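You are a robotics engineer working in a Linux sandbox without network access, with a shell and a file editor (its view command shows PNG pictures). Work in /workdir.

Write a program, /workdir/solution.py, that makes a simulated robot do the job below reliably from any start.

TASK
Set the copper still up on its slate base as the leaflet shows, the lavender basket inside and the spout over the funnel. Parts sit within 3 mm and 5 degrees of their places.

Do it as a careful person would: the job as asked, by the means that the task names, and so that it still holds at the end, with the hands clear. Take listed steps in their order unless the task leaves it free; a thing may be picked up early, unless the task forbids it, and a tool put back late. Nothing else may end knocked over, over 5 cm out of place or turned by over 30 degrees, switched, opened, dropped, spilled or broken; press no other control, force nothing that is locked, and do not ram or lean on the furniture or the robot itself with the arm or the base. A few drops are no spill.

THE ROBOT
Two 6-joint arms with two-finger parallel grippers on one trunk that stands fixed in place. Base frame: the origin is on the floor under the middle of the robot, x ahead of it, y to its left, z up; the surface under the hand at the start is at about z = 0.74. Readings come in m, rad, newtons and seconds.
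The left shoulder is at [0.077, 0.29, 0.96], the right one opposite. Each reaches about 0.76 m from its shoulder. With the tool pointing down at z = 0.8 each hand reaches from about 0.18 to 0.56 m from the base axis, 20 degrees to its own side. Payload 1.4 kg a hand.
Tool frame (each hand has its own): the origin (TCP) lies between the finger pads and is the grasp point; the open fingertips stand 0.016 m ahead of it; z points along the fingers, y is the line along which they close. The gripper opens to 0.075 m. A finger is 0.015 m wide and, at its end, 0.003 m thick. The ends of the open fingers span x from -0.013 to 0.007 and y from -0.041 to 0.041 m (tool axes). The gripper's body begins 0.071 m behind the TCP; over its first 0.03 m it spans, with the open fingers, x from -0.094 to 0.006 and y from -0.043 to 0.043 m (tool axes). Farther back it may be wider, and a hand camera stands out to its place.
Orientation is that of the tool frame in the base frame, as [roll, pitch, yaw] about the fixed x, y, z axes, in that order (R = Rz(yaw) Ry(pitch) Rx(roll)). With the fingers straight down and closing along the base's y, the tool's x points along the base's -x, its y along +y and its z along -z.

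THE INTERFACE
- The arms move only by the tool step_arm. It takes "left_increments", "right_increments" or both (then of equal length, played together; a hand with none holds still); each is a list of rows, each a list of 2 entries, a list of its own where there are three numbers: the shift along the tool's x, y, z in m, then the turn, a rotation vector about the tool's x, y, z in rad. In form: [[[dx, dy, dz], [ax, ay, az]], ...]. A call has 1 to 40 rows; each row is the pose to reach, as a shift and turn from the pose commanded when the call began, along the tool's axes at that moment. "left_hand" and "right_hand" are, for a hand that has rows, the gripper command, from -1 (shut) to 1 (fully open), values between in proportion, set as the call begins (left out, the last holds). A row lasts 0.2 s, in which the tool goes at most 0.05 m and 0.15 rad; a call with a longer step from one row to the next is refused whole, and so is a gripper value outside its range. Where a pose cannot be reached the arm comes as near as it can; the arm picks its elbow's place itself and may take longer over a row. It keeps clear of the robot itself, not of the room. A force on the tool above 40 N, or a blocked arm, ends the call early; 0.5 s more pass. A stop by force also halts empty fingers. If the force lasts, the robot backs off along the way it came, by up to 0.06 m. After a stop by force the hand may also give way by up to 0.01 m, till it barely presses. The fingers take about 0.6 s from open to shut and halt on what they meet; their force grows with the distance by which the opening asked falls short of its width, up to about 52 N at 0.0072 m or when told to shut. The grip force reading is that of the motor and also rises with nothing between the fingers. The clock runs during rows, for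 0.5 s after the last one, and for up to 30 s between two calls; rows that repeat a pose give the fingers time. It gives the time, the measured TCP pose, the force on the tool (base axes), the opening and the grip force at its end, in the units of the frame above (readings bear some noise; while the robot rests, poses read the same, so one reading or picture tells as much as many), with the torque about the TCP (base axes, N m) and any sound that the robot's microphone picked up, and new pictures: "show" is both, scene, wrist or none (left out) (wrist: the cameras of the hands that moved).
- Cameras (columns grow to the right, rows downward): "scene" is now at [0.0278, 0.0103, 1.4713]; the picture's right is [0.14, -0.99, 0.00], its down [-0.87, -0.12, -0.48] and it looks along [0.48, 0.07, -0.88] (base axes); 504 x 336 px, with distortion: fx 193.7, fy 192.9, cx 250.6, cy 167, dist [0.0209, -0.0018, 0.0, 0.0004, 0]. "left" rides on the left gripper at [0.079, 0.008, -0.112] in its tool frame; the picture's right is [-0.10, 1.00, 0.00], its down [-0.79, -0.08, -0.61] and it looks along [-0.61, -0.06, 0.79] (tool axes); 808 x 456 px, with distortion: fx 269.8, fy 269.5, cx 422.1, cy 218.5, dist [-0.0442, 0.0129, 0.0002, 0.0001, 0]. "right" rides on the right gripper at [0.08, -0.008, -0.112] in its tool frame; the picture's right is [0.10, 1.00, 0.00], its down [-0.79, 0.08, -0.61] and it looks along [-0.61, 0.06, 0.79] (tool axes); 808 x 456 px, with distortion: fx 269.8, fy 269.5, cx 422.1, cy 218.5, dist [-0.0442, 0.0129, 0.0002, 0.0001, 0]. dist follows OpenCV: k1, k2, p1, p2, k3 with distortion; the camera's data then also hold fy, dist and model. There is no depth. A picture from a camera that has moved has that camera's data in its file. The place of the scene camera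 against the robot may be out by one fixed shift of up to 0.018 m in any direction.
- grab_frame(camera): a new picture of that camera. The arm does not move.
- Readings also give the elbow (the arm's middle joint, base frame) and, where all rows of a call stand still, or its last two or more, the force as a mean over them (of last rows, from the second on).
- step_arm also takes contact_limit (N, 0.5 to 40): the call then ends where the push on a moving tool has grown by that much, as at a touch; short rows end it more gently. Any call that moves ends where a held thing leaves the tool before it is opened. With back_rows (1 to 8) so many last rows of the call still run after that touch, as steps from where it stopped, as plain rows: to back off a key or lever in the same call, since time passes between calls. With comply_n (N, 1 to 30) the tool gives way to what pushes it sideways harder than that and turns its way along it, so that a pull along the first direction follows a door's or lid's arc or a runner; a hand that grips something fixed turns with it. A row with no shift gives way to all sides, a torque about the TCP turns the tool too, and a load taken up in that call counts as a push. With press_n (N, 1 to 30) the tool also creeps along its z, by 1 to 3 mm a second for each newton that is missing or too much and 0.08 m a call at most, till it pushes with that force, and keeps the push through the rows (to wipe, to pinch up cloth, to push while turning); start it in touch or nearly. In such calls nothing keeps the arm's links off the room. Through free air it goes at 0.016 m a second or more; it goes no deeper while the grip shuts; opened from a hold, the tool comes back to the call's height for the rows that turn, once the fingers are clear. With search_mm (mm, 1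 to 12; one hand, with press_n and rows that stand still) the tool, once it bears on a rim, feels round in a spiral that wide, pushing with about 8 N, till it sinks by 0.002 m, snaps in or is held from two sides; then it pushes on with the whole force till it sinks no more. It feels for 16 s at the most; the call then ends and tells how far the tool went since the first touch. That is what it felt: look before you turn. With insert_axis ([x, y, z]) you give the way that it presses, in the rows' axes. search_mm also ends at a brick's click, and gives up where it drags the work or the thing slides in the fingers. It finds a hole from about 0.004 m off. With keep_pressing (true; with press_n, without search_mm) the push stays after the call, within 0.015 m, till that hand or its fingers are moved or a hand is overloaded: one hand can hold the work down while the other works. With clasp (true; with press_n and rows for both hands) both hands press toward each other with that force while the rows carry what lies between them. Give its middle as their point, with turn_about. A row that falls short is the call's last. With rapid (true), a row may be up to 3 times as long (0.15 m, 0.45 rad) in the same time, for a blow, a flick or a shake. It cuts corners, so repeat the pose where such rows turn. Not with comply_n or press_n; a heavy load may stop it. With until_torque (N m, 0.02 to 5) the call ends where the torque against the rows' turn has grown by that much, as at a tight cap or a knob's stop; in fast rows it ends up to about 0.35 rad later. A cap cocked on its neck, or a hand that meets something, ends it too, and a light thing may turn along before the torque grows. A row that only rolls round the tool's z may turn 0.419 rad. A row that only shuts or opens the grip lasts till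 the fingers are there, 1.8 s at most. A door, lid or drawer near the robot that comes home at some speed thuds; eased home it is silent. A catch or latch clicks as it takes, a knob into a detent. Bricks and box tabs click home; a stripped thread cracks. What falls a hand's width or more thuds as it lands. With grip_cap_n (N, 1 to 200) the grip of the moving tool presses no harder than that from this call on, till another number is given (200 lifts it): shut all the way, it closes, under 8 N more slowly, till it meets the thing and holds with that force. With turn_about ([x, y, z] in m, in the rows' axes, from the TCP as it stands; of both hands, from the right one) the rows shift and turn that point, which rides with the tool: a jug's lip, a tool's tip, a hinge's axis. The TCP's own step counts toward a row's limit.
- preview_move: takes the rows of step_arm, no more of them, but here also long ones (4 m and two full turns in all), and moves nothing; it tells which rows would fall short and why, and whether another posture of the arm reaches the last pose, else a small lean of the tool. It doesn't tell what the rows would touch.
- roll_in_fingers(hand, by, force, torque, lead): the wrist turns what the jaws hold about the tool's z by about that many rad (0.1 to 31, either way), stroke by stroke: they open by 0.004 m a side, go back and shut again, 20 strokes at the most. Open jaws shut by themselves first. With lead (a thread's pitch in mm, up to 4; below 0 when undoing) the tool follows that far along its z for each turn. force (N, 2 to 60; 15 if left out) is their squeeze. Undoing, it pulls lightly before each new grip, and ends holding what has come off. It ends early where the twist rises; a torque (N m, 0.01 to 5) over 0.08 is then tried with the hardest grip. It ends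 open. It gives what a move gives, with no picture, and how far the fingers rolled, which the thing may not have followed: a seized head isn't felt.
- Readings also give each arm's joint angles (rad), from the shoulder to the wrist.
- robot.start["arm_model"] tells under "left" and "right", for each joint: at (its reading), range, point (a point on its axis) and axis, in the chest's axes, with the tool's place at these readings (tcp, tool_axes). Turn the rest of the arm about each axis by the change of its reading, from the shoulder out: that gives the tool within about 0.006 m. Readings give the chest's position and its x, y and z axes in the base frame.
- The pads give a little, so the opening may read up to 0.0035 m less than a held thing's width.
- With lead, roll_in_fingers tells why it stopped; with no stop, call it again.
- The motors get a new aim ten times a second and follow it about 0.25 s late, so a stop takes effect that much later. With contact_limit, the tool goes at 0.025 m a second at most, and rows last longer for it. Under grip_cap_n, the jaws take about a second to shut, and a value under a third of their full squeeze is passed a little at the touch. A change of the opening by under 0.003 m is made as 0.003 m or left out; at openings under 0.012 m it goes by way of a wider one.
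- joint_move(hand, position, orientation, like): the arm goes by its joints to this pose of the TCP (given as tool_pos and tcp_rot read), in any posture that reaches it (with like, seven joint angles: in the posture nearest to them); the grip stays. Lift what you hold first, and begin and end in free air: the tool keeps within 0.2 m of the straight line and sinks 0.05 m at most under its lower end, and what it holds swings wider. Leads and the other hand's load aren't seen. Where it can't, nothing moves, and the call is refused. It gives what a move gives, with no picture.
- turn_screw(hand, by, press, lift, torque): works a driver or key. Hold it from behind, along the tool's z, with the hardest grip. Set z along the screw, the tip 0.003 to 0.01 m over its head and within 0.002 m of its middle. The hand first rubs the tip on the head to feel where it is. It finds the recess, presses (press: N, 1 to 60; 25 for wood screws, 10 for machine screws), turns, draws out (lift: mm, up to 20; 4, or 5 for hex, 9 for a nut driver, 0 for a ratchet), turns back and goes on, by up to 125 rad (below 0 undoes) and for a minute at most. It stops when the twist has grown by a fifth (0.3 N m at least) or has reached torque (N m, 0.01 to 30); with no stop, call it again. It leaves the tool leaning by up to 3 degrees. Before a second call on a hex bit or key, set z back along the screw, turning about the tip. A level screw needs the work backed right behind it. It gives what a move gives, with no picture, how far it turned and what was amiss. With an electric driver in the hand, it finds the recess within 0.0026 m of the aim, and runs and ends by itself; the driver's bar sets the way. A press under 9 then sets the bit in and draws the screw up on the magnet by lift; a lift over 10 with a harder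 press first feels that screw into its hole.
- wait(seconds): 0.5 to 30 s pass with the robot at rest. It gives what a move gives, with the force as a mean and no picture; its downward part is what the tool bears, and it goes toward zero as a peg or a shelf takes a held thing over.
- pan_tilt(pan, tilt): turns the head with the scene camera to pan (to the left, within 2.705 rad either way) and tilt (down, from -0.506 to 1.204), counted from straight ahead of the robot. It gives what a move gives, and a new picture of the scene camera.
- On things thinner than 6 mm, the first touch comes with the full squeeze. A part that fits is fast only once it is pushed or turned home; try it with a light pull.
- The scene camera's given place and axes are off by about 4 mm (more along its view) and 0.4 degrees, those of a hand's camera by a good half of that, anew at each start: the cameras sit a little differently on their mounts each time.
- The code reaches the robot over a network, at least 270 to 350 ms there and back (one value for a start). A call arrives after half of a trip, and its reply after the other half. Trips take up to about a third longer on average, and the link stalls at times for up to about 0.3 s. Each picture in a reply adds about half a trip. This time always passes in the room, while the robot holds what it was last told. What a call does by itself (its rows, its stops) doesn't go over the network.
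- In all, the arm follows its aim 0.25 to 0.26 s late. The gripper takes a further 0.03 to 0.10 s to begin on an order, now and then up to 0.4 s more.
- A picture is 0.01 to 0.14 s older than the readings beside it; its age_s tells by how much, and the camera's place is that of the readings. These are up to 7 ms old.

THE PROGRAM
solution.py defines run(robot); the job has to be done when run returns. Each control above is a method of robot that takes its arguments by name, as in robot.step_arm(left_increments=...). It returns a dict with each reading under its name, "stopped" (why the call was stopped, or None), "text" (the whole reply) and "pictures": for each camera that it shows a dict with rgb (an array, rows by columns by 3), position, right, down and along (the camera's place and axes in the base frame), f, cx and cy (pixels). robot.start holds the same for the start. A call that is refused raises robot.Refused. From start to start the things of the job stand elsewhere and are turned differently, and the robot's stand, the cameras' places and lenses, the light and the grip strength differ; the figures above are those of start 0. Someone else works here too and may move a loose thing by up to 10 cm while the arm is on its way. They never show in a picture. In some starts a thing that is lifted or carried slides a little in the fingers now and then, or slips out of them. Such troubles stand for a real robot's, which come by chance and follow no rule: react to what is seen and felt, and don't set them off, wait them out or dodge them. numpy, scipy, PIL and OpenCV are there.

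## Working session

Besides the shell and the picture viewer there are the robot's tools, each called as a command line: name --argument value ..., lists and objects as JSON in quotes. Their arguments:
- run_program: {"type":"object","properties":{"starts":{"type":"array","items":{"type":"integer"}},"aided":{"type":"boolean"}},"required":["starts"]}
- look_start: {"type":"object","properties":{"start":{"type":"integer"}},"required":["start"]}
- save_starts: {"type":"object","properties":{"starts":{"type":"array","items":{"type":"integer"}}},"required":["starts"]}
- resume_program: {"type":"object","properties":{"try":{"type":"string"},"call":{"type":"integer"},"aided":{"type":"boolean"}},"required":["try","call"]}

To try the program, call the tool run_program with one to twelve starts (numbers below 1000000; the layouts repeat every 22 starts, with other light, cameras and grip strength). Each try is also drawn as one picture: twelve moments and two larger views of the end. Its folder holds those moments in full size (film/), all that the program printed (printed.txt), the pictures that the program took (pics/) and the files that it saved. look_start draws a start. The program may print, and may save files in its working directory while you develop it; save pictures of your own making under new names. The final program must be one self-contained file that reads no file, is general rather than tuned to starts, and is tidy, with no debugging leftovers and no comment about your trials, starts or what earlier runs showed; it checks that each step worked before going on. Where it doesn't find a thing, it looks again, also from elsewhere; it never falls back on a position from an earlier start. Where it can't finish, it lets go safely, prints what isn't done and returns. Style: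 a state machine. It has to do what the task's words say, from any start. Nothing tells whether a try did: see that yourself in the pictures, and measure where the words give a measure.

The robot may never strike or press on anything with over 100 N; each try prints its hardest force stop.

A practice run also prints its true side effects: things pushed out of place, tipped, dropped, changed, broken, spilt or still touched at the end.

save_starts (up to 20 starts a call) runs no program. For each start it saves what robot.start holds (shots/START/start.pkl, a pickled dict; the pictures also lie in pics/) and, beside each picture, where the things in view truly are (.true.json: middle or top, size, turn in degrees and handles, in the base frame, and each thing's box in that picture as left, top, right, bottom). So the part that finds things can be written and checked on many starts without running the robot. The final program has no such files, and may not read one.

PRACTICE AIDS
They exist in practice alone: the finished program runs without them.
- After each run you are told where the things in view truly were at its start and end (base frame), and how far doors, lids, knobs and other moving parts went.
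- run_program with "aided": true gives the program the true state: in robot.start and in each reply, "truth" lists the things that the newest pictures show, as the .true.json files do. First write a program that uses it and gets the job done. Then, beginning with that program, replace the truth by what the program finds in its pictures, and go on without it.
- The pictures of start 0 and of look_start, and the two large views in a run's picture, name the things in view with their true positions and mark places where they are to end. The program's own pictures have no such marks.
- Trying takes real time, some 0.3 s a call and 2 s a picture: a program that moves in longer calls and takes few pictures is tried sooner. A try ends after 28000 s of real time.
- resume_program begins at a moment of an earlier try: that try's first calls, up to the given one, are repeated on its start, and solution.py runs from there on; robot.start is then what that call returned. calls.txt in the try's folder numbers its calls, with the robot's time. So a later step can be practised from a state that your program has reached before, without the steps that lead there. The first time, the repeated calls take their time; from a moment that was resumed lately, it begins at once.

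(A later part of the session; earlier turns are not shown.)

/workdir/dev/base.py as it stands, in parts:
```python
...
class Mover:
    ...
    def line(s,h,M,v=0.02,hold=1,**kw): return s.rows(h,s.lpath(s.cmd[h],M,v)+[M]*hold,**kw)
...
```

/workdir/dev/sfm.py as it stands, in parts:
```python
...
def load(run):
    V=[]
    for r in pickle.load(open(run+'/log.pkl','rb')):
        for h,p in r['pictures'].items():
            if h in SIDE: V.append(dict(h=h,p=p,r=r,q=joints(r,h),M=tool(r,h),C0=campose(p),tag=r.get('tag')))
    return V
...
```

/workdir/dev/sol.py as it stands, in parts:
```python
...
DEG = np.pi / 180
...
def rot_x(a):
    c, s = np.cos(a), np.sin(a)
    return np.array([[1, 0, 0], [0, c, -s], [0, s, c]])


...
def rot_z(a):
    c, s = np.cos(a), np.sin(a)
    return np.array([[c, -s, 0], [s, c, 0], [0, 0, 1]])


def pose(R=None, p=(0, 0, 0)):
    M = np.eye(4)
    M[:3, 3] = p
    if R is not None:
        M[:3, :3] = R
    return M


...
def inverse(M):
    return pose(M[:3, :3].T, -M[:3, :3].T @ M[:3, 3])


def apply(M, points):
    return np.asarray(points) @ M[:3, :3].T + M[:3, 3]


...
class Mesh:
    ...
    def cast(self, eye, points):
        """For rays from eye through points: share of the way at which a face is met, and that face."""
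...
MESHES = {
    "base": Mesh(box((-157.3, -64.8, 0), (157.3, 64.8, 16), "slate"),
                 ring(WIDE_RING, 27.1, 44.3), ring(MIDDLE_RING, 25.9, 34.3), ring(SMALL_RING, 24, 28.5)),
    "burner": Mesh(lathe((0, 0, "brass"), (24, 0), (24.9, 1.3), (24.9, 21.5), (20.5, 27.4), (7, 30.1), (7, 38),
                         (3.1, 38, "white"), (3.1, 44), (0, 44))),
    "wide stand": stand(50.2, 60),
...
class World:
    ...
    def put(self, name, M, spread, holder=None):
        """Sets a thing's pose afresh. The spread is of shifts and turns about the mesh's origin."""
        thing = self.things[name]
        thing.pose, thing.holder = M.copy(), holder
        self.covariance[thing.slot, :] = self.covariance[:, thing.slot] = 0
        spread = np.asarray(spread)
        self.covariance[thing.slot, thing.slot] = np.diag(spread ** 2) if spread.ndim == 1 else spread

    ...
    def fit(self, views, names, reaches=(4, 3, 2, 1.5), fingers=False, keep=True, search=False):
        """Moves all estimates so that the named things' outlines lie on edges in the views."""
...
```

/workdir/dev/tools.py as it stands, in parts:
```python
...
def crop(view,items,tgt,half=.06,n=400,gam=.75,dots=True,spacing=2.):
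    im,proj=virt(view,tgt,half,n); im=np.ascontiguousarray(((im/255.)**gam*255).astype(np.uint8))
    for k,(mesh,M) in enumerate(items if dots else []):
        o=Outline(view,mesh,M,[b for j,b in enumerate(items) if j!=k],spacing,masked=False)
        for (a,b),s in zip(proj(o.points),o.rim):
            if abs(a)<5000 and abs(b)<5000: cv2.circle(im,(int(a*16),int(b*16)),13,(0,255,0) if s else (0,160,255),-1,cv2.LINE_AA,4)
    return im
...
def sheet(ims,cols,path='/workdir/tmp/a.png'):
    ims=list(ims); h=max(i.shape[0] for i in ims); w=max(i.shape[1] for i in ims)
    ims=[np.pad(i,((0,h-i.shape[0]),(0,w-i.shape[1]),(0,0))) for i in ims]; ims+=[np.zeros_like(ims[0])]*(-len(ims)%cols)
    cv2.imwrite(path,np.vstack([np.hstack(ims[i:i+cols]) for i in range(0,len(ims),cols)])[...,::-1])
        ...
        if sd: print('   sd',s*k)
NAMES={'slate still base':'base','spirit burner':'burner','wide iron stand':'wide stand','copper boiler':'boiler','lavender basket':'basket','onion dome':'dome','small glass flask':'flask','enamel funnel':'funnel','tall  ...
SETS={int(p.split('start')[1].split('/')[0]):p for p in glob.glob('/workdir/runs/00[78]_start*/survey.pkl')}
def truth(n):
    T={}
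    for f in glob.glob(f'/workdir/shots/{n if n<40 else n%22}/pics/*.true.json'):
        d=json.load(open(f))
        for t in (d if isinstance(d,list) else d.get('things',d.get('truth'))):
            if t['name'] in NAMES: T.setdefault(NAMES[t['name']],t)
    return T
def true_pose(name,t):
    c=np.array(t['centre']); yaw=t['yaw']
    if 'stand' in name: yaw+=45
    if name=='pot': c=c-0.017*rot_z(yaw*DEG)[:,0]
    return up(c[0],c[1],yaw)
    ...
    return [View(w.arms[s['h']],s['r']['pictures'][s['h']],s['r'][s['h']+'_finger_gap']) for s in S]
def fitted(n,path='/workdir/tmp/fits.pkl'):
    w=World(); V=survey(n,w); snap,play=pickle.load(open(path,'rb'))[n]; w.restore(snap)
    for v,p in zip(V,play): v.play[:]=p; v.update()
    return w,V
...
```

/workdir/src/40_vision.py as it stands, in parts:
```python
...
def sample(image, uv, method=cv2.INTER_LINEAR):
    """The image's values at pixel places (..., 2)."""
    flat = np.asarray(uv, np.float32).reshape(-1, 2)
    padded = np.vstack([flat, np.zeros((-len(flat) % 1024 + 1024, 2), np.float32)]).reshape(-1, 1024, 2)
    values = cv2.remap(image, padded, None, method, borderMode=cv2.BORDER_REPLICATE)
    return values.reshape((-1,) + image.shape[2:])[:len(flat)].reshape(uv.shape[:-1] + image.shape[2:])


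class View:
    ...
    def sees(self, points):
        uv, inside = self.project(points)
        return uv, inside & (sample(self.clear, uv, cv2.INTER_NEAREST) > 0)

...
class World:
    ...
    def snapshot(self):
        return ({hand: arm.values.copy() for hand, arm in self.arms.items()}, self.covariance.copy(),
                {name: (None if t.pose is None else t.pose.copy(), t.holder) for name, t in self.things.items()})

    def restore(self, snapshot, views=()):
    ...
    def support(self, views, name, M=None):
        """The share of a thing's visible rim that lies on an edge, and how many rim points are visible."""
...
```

View /workdir/tmp/a.png

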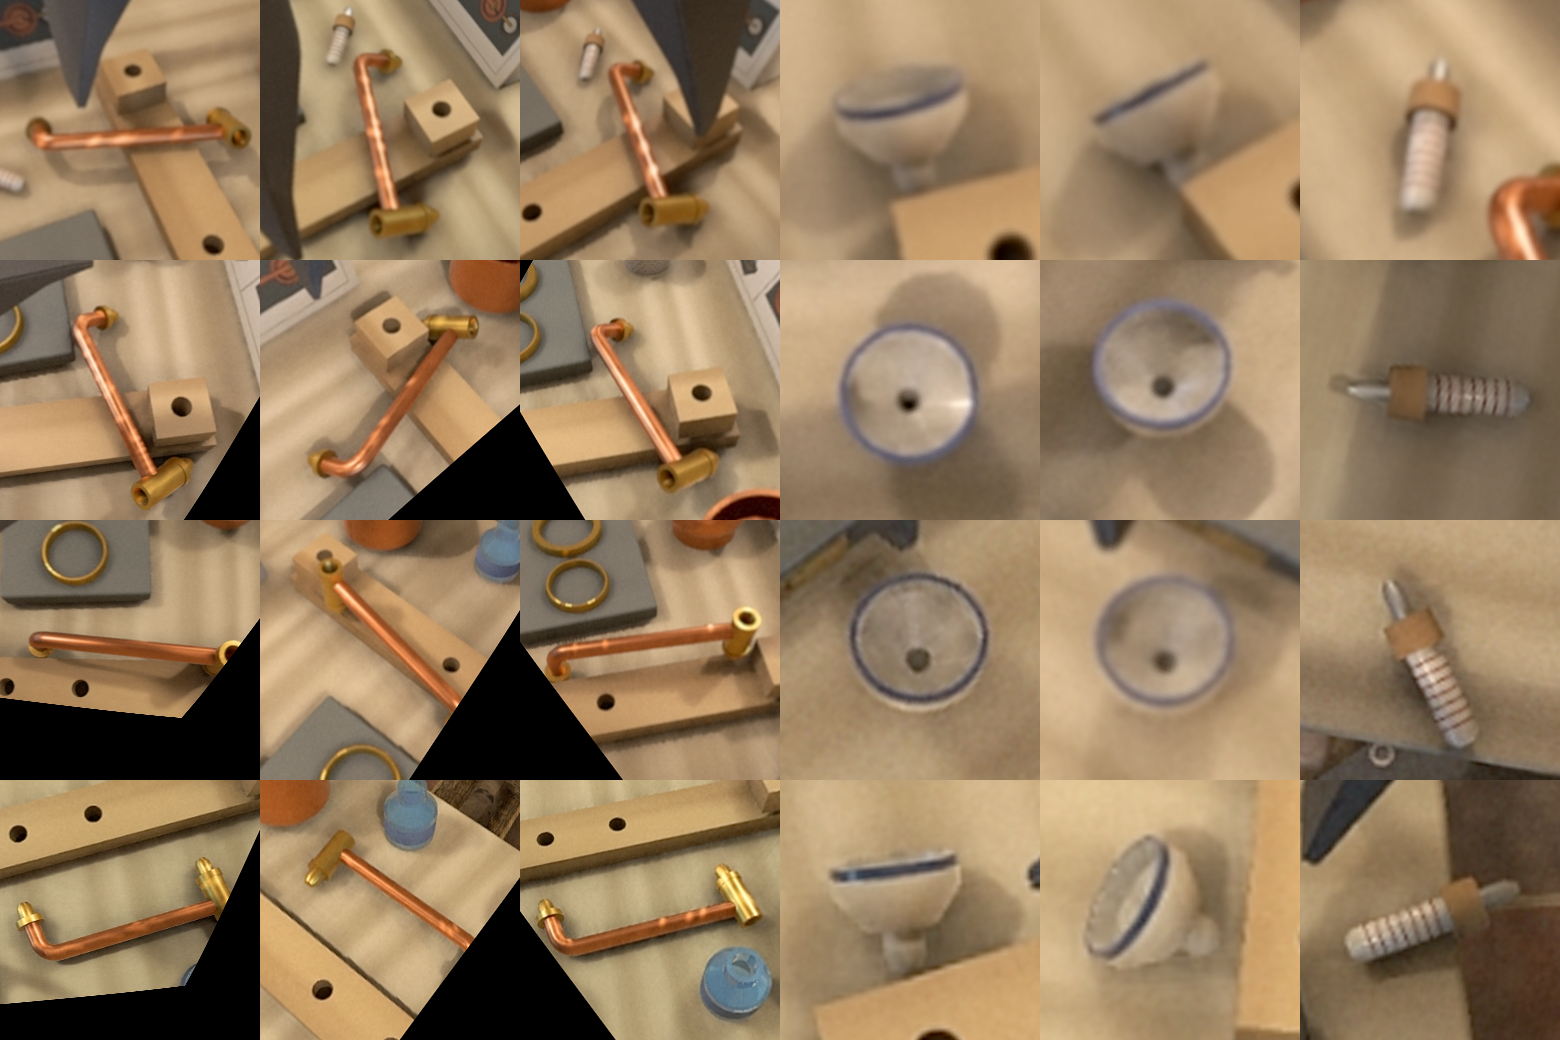

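```bash
cd /workdir && cat > tmp/v2.py <<'E'
from tools import *
def rest(mesh,R,lift=0):
    c=mesh.corners@R.T; p=-(R@mesh.centre); p[2]=.74-c[:,2].min()+lift; return pose(R,p)
out=pickle.load(open('tmp/fits.pkl','rb')); stats={}; ims=[]
for n in sorted(SETS):
    w,V=fitted(n); T=truth(n); line=[]
    for m in ('pipe','funnel','thermometer'):
        t=T[m]; me=MESHES[m]; c=np.array(t['centre'])+(w.things['block'].pose-true_pose('block',T['block']))[:3,3]
        B=sorted(V,key=lambda v:np.linalg.norm(v.eye-c)+(not v.sees(c[None])[1][0]))[:5]
        Rs=[rot_z(t['yaw']*DEG)@rot_x(s*t['tilt']*DEG) for s in(1,-1)] if m=='pipe' else [rot_z(a*DEG)@rot_x(t['tilt']*DEG) for a in range(0,360 if t['tilt']>5 else 1,20)]
        snap=w.snapshot(); best=(0,)
        for R in Rs:
            w.put(m,pose(R,c-R@me.centre),[.002,.002,.001,4*DEG,4*DEG,8*DEG]); w.fit(B,[m],search=True,reaches=(3,2)); s=w.support(B,m)[0]
            if s>best[0]: best=(s,w.things[m].pose.copy())
            w.restore(snap,B)
        w.put(m,best[1],[.002,.002,.002,4*DEG,4*DEG,8*DEG]); w.fit(V,[m]); M=w.things[m].pose
        line.append('%s %.2f tilt %.0f/%d low %.1f'%(m[:4],w.support(V,m)[0],np.degrees(np.arccos(M[2,2])),t['tilt'],apply(M,me.corners)[:,2].min()*1e3-740))
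        if n in(2,4,8,13,17,19): ims.append(crop(B[0],[(me,M)],c,.1 if m=='pipe' else .04,260))
    print(n,*line,sep=' | ')
    out[n]=(w.snapshot(),[v.play.copy() for v in V])
    for v in V:
        items=[(t.mesh,t.pose) for t in w.things.values() if t.pose is not None]
        for m in ('pipe','funnel','thermometer'):
            t=w.things[m]
            me=t.mesh; f=np.random.choice(len(me.area),150,p=me.area/me.area.sum()); a,b=np.random.uniform(.15,.85,(2,150,1)); Q=me.quads[f]
            P=apply(t.pose,(Q[:,0]*(1-a)+Q[:,1]*a)*(1-b)+(Q[:,3]*(1-a)+Q[:,2]*a)*b); uv,ok=v.sees(P)
            for o,M in items: ok&=o.cast(apply(inverse(M),v.eye),apply(inverse(M),P))[0]>.998
            c=sample(v.tones,uv)
            for st in set(me.stuff[f]): stats.setdefault((m,str(st)),[]).append(c[ok&(me.stuff[f]==st)])
pickle.dump(out,open('tmp/fits2.pkl','wb')); stats={k:np.concatenate(v) for k,v in stats.items()}
for k,c in sorted(stats.items(),key=lambda a:a[0][1]):
    if len(c)>30: print(k,len(c),*np.percentile(c,[10,50,90],axis=0).T)
sheet(ims,6)
E
time ./py tmp/v2.py
```

```text
0 | pipe 0.90 tilt 0/0 low 7.1 | funn 0.90 tilt 0/0 low 6.0 | ther 0.87 tilt 97/96 low -0.9
2 | pipe 0.94 tilt 0/0 low 7.1 | funn 0.89 tilt 0/0 low -0.2 | ther 0.97 tilt 96/96 low -0.0
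4 | pipe 0.91 tilt 91/91 low 0.0 | funn 0.89 tilt 57/57 low -0.9 | ther 0.94 tilt 98/96 low -0.5
6 | pipe 0.82 tilt 91/91 low -0.8 | funn 0.91 tilt 1/0 low 0.1 | ther 0.85 tilt 96/96 low -1.1
8 | pipe 0.81 tilt 91/91 low 0.1 | funn 0.85 tilt 57/57 low -0.3 | ther 0.92 tilt 96/96 low -1.0
11 | pipe 0.74 tilt 91/91 low -1.9 | funn 0.87 tilt 0/0 low -0.1 | ther 0.83 tilt 97/96 low -1.0
13 | pipe 0.80 tilt 59/59 low 1.8 | funn 0.79 tilt 57/56 low -0.4 | ther 0.84 tilt 96/96 low -1.1
15 | pipe 0.91 tilt 59/59 low 1.0 | funn 0.93 tilt 0/0 low 0.3 | ther 0.87 tilt 96/96 low -0.8
17 | pipe 0.93 tilt 2/2 low 0.3 | funn 0.89 tilt 1/0 low -0.2 | ther 0.87 tilt 96/96 low -0.6
19 | pipe 0.89 tilt 90/91 low -0.4 | funn 0.97 tilt 1/0 low 5.8 | ther 0.92 tilt 96/96 low -0.4
21 | pipe 0.85 tilt 91/91 low -0.0 | funn 0.88 tilt 0/0 low -0.2 | ther 0.86 tilt 95/96 low -0.8
31 | pipe 0.95 tilt 0/0 low 7.5 | funn 0.91 tilt 1/0 low -0.1 | ther 0.85 tilt 96/96 low -0.6
('pipe', 'brass') 2586 [-1.08 -0.71 -0.06] [0.04 0.21 0.33] [-0.9  -0.54 -0.18]
('pipe', 'copper') 4424 [-0.98 -0.63 -0.04] [0.17 0.39 0.56] [-0.54 -0.27 -0.06]
('thermometer', 'cork') 2752 [-0.85 -0.41 -0.12] [0.07 0.15 0.2 ] [-0.24 -0.16 -0.03]
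('pipe', 'inside') 93 [-1.8  -0.92 -0.32] [0.02 0.22 0.49] [-0.97 -0.58 -0.33]
('funnel', 'inside') 143 [-1.07 -0.68 -0.33] [-0.06 -0.01  0.03] [-0.02  0.05  0.14]
('funnel', 'navy') 1037 [-0.64 -0.39 -0.12] [-0.11 -0.05  0.  ] [0.12 0.22 0.35]
('thermometer', 'steel') 833 [-0.51 -0.14  0.25] [-0.11 -0.04  0.03] [0.   0.11 0.22]
('funnel', 'white') 4224 [-0.57 -0.16  0.1 ] [-0.08 -0.04  0.01] [0.03 0.12 0.22]
('thermometer', 'white') 3772 [-0.46  0.02  0.32] [-0.06 -0.01  0.04] [0.04 0.12 0.19]
real	0m54.273s
user	0m53.764s
sys	0m0.996s
```

View /workdir/tmp/a.png

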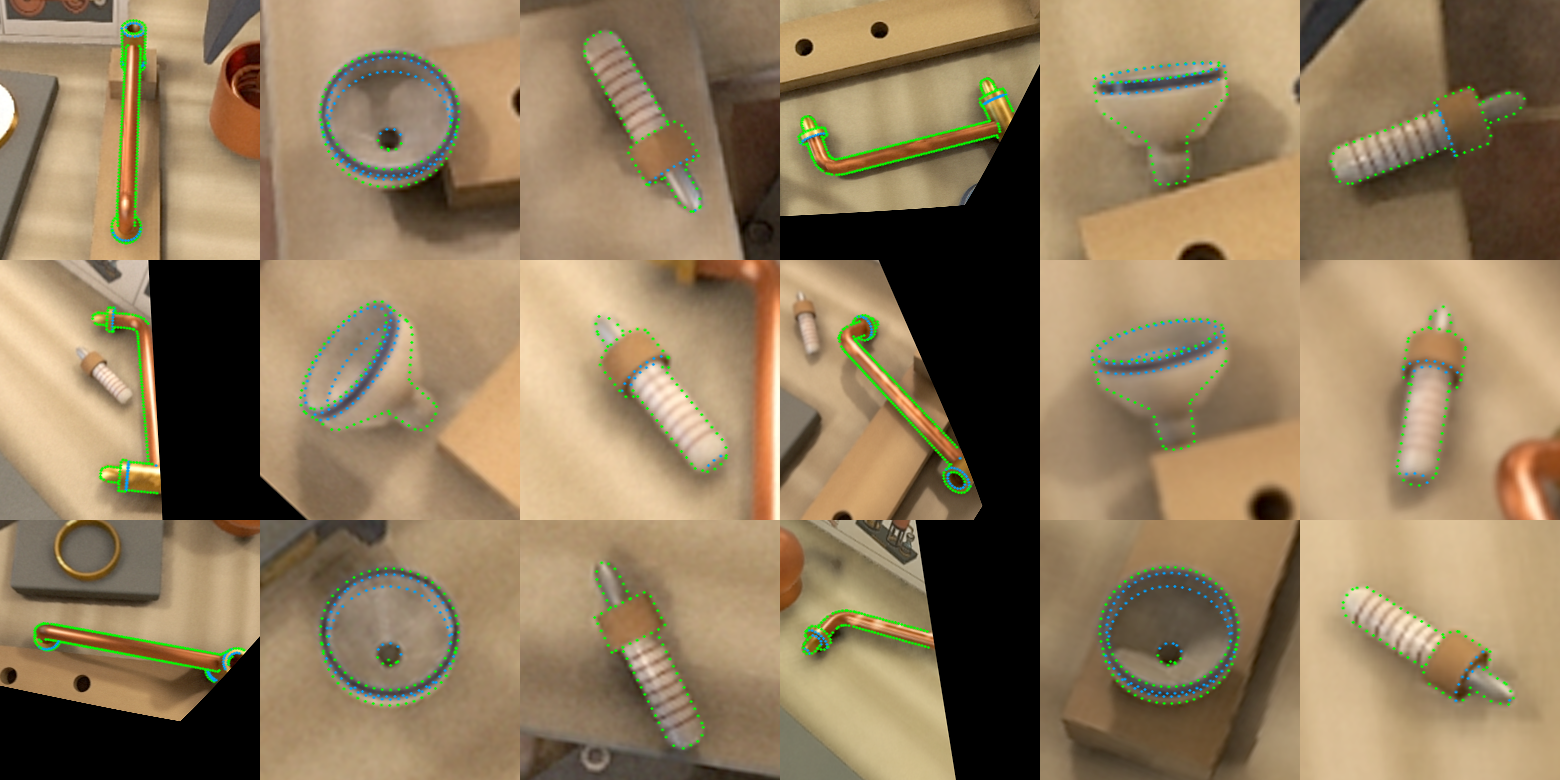

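```bash
cd /workdir && cat > tmp/v.py <<'E'
from tools import *
im=[]
A={}
for n in range(22):
    T=[]
    for f in glob.glob(f'/workdir/shots/{n}/pics/*.true.json'):
        d=json.load(open(f)); T+=(d if isinstance(d,list) else d.get('things',d.get('truth')))
    T=list({(t['name'],tuple(t['centre'])):t for t in T}.values())
    c=np.full((300,400,3),255,np.uint8); P=lambda x,y:(int((.95-y)*250),int((1.2-x)*250))
    for t in T:
        if t['name'] not in NAMES or NAMES[t['name']] in('leaflet','feeder'): A.setdefault(t['name'],[]).append(t['centre']+t['size']+[t['yaw'],t['tilt']])
        a,b=t['size'][0]/2,t['size'][1]/2
        if t['tilt']>45 and 'pipe' in t['name']: b=.035
        pts=np.array([P(*(rot_z(t['yaw']*DEG)@(x,y,0)+t['centre'])[:2]) for x,y in((a,b),(-a,b),(-a,-b),(a,-b))])
        col=(255,0,0) if t['name'] not in NAMES or NAMES[t['name']] in('leaflet','feeder') else (0,0,0)
        m=NAMES.get(t['name'],'')
        if m in('burner','wide stand','boiler','basket','dome','flask','funnel','tall stand','pot'): cv2.circle(c,P(*t['centre'][:2]),int(min(a,b)*250),(0,0,200),1,cv2.LINE_AA); cv2.putText(c,{'burner':'u','wide stand':'W','boiler':'B','basket':'k','dome':'D','flask':'f','funnel':'n','tall stand':'T','pot':'P'}[m],tuple(np.array(P(*t['centre'][:2]))+(-4,4)),0,.35,(0,0,0))
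        else: cv2.polylines(c,[pts],True,col if m not in('pipe','thermometer') else (0,160,0),1,cv2.LINE_AA)
    for y in(.3,-.3): cv2.circle(c,P(.06,y),3,(0,0,0),-1)
    cv2.putText(c,str(n),(370,290),0,.6,(0,0,0)); im.append(c[40:,40:])
sheet(im,5)
for k,v in A.items(): print(k,len(v),np.min(v,0),np.max(v,0))
E
./py tmp/v.py
```

```text
Traceback (most recent call last):
  File "/workdir/tmp/v.py", line 11, in <module>
    if t['name'] not in NAMES or NAMES[t['name']] in('leaflet','feeder'): A.setdefault(t['name'],[]).append(t['centre']+t['size']+[t['yaw'],t['tilt']])
                                                                                                                        ~^^^^^^^^
KeyError: 'size'
```

View /workdir/tmp/a.png

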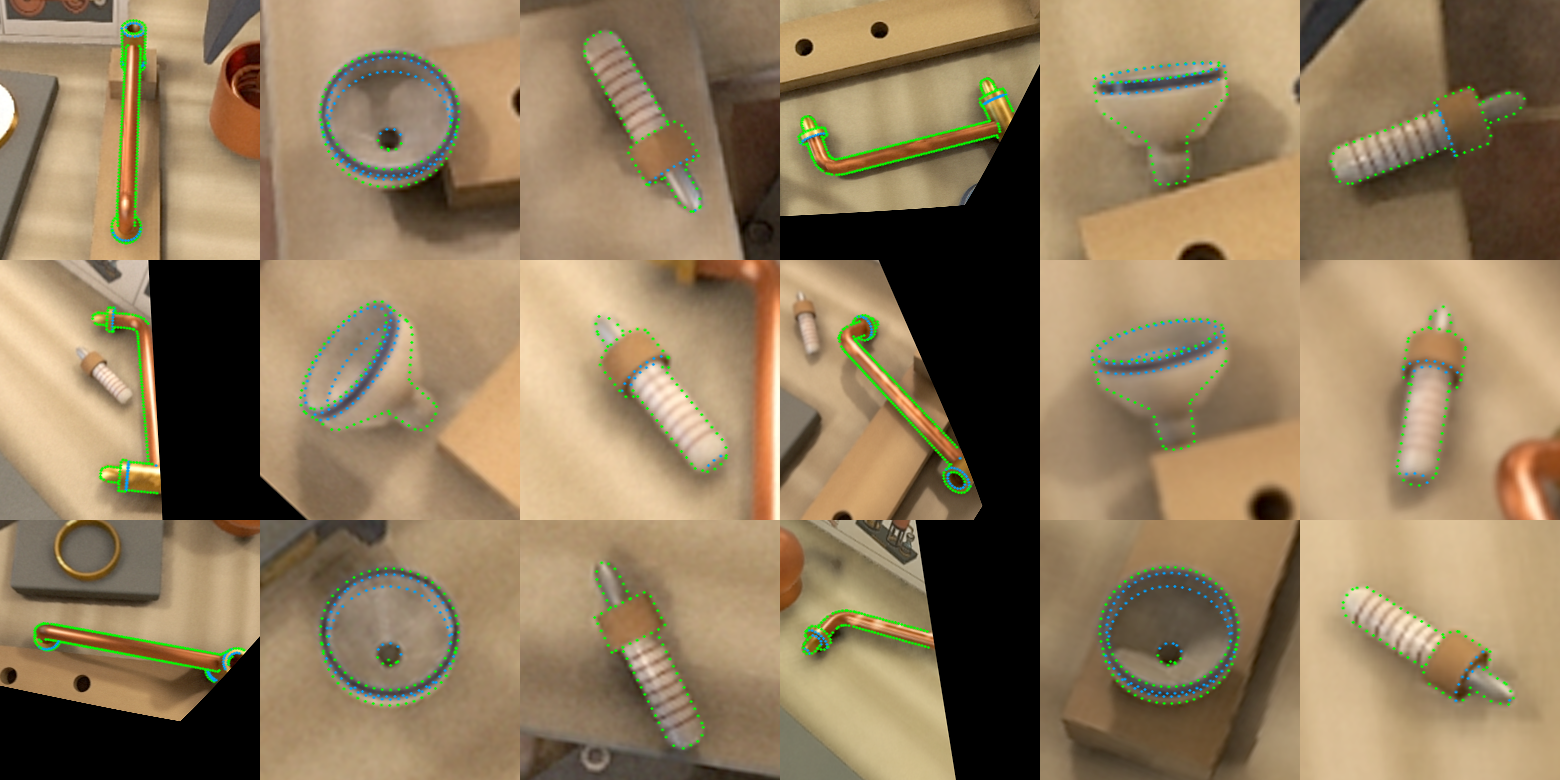

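```bash
cd /workdir && sed -i "s/    T=list({(t\['name'\]/    [print(t) for t in T if 'size' not in t and n==0]; T=[t for t in T if 'size' in t]\n    T=list({(t['name']/" tmp/v.py && ./py tmp/v.py
```

```text
address label 12 [  0.26   0.41   0.81   0.08   0.11   0.   -90.     0.  ] [  0.41   0.66   0.81   0.08   0.11   0.   -90.     0.  ]
label feeder 10 [  0.29   0.41   0.78   0.12   0.12   0.07 -90.     0.  ] [  0.44   0.66   0.78   0.12   0.12   0.07 -90.     0.  ]
leaflet 11 [  0.66  -0.08   0.87   0.42   0.19   0.27 -92.     0.  ] [  0.73   0.11   0.87   0.42   0.19   0.27 -88.     0.  ]
```

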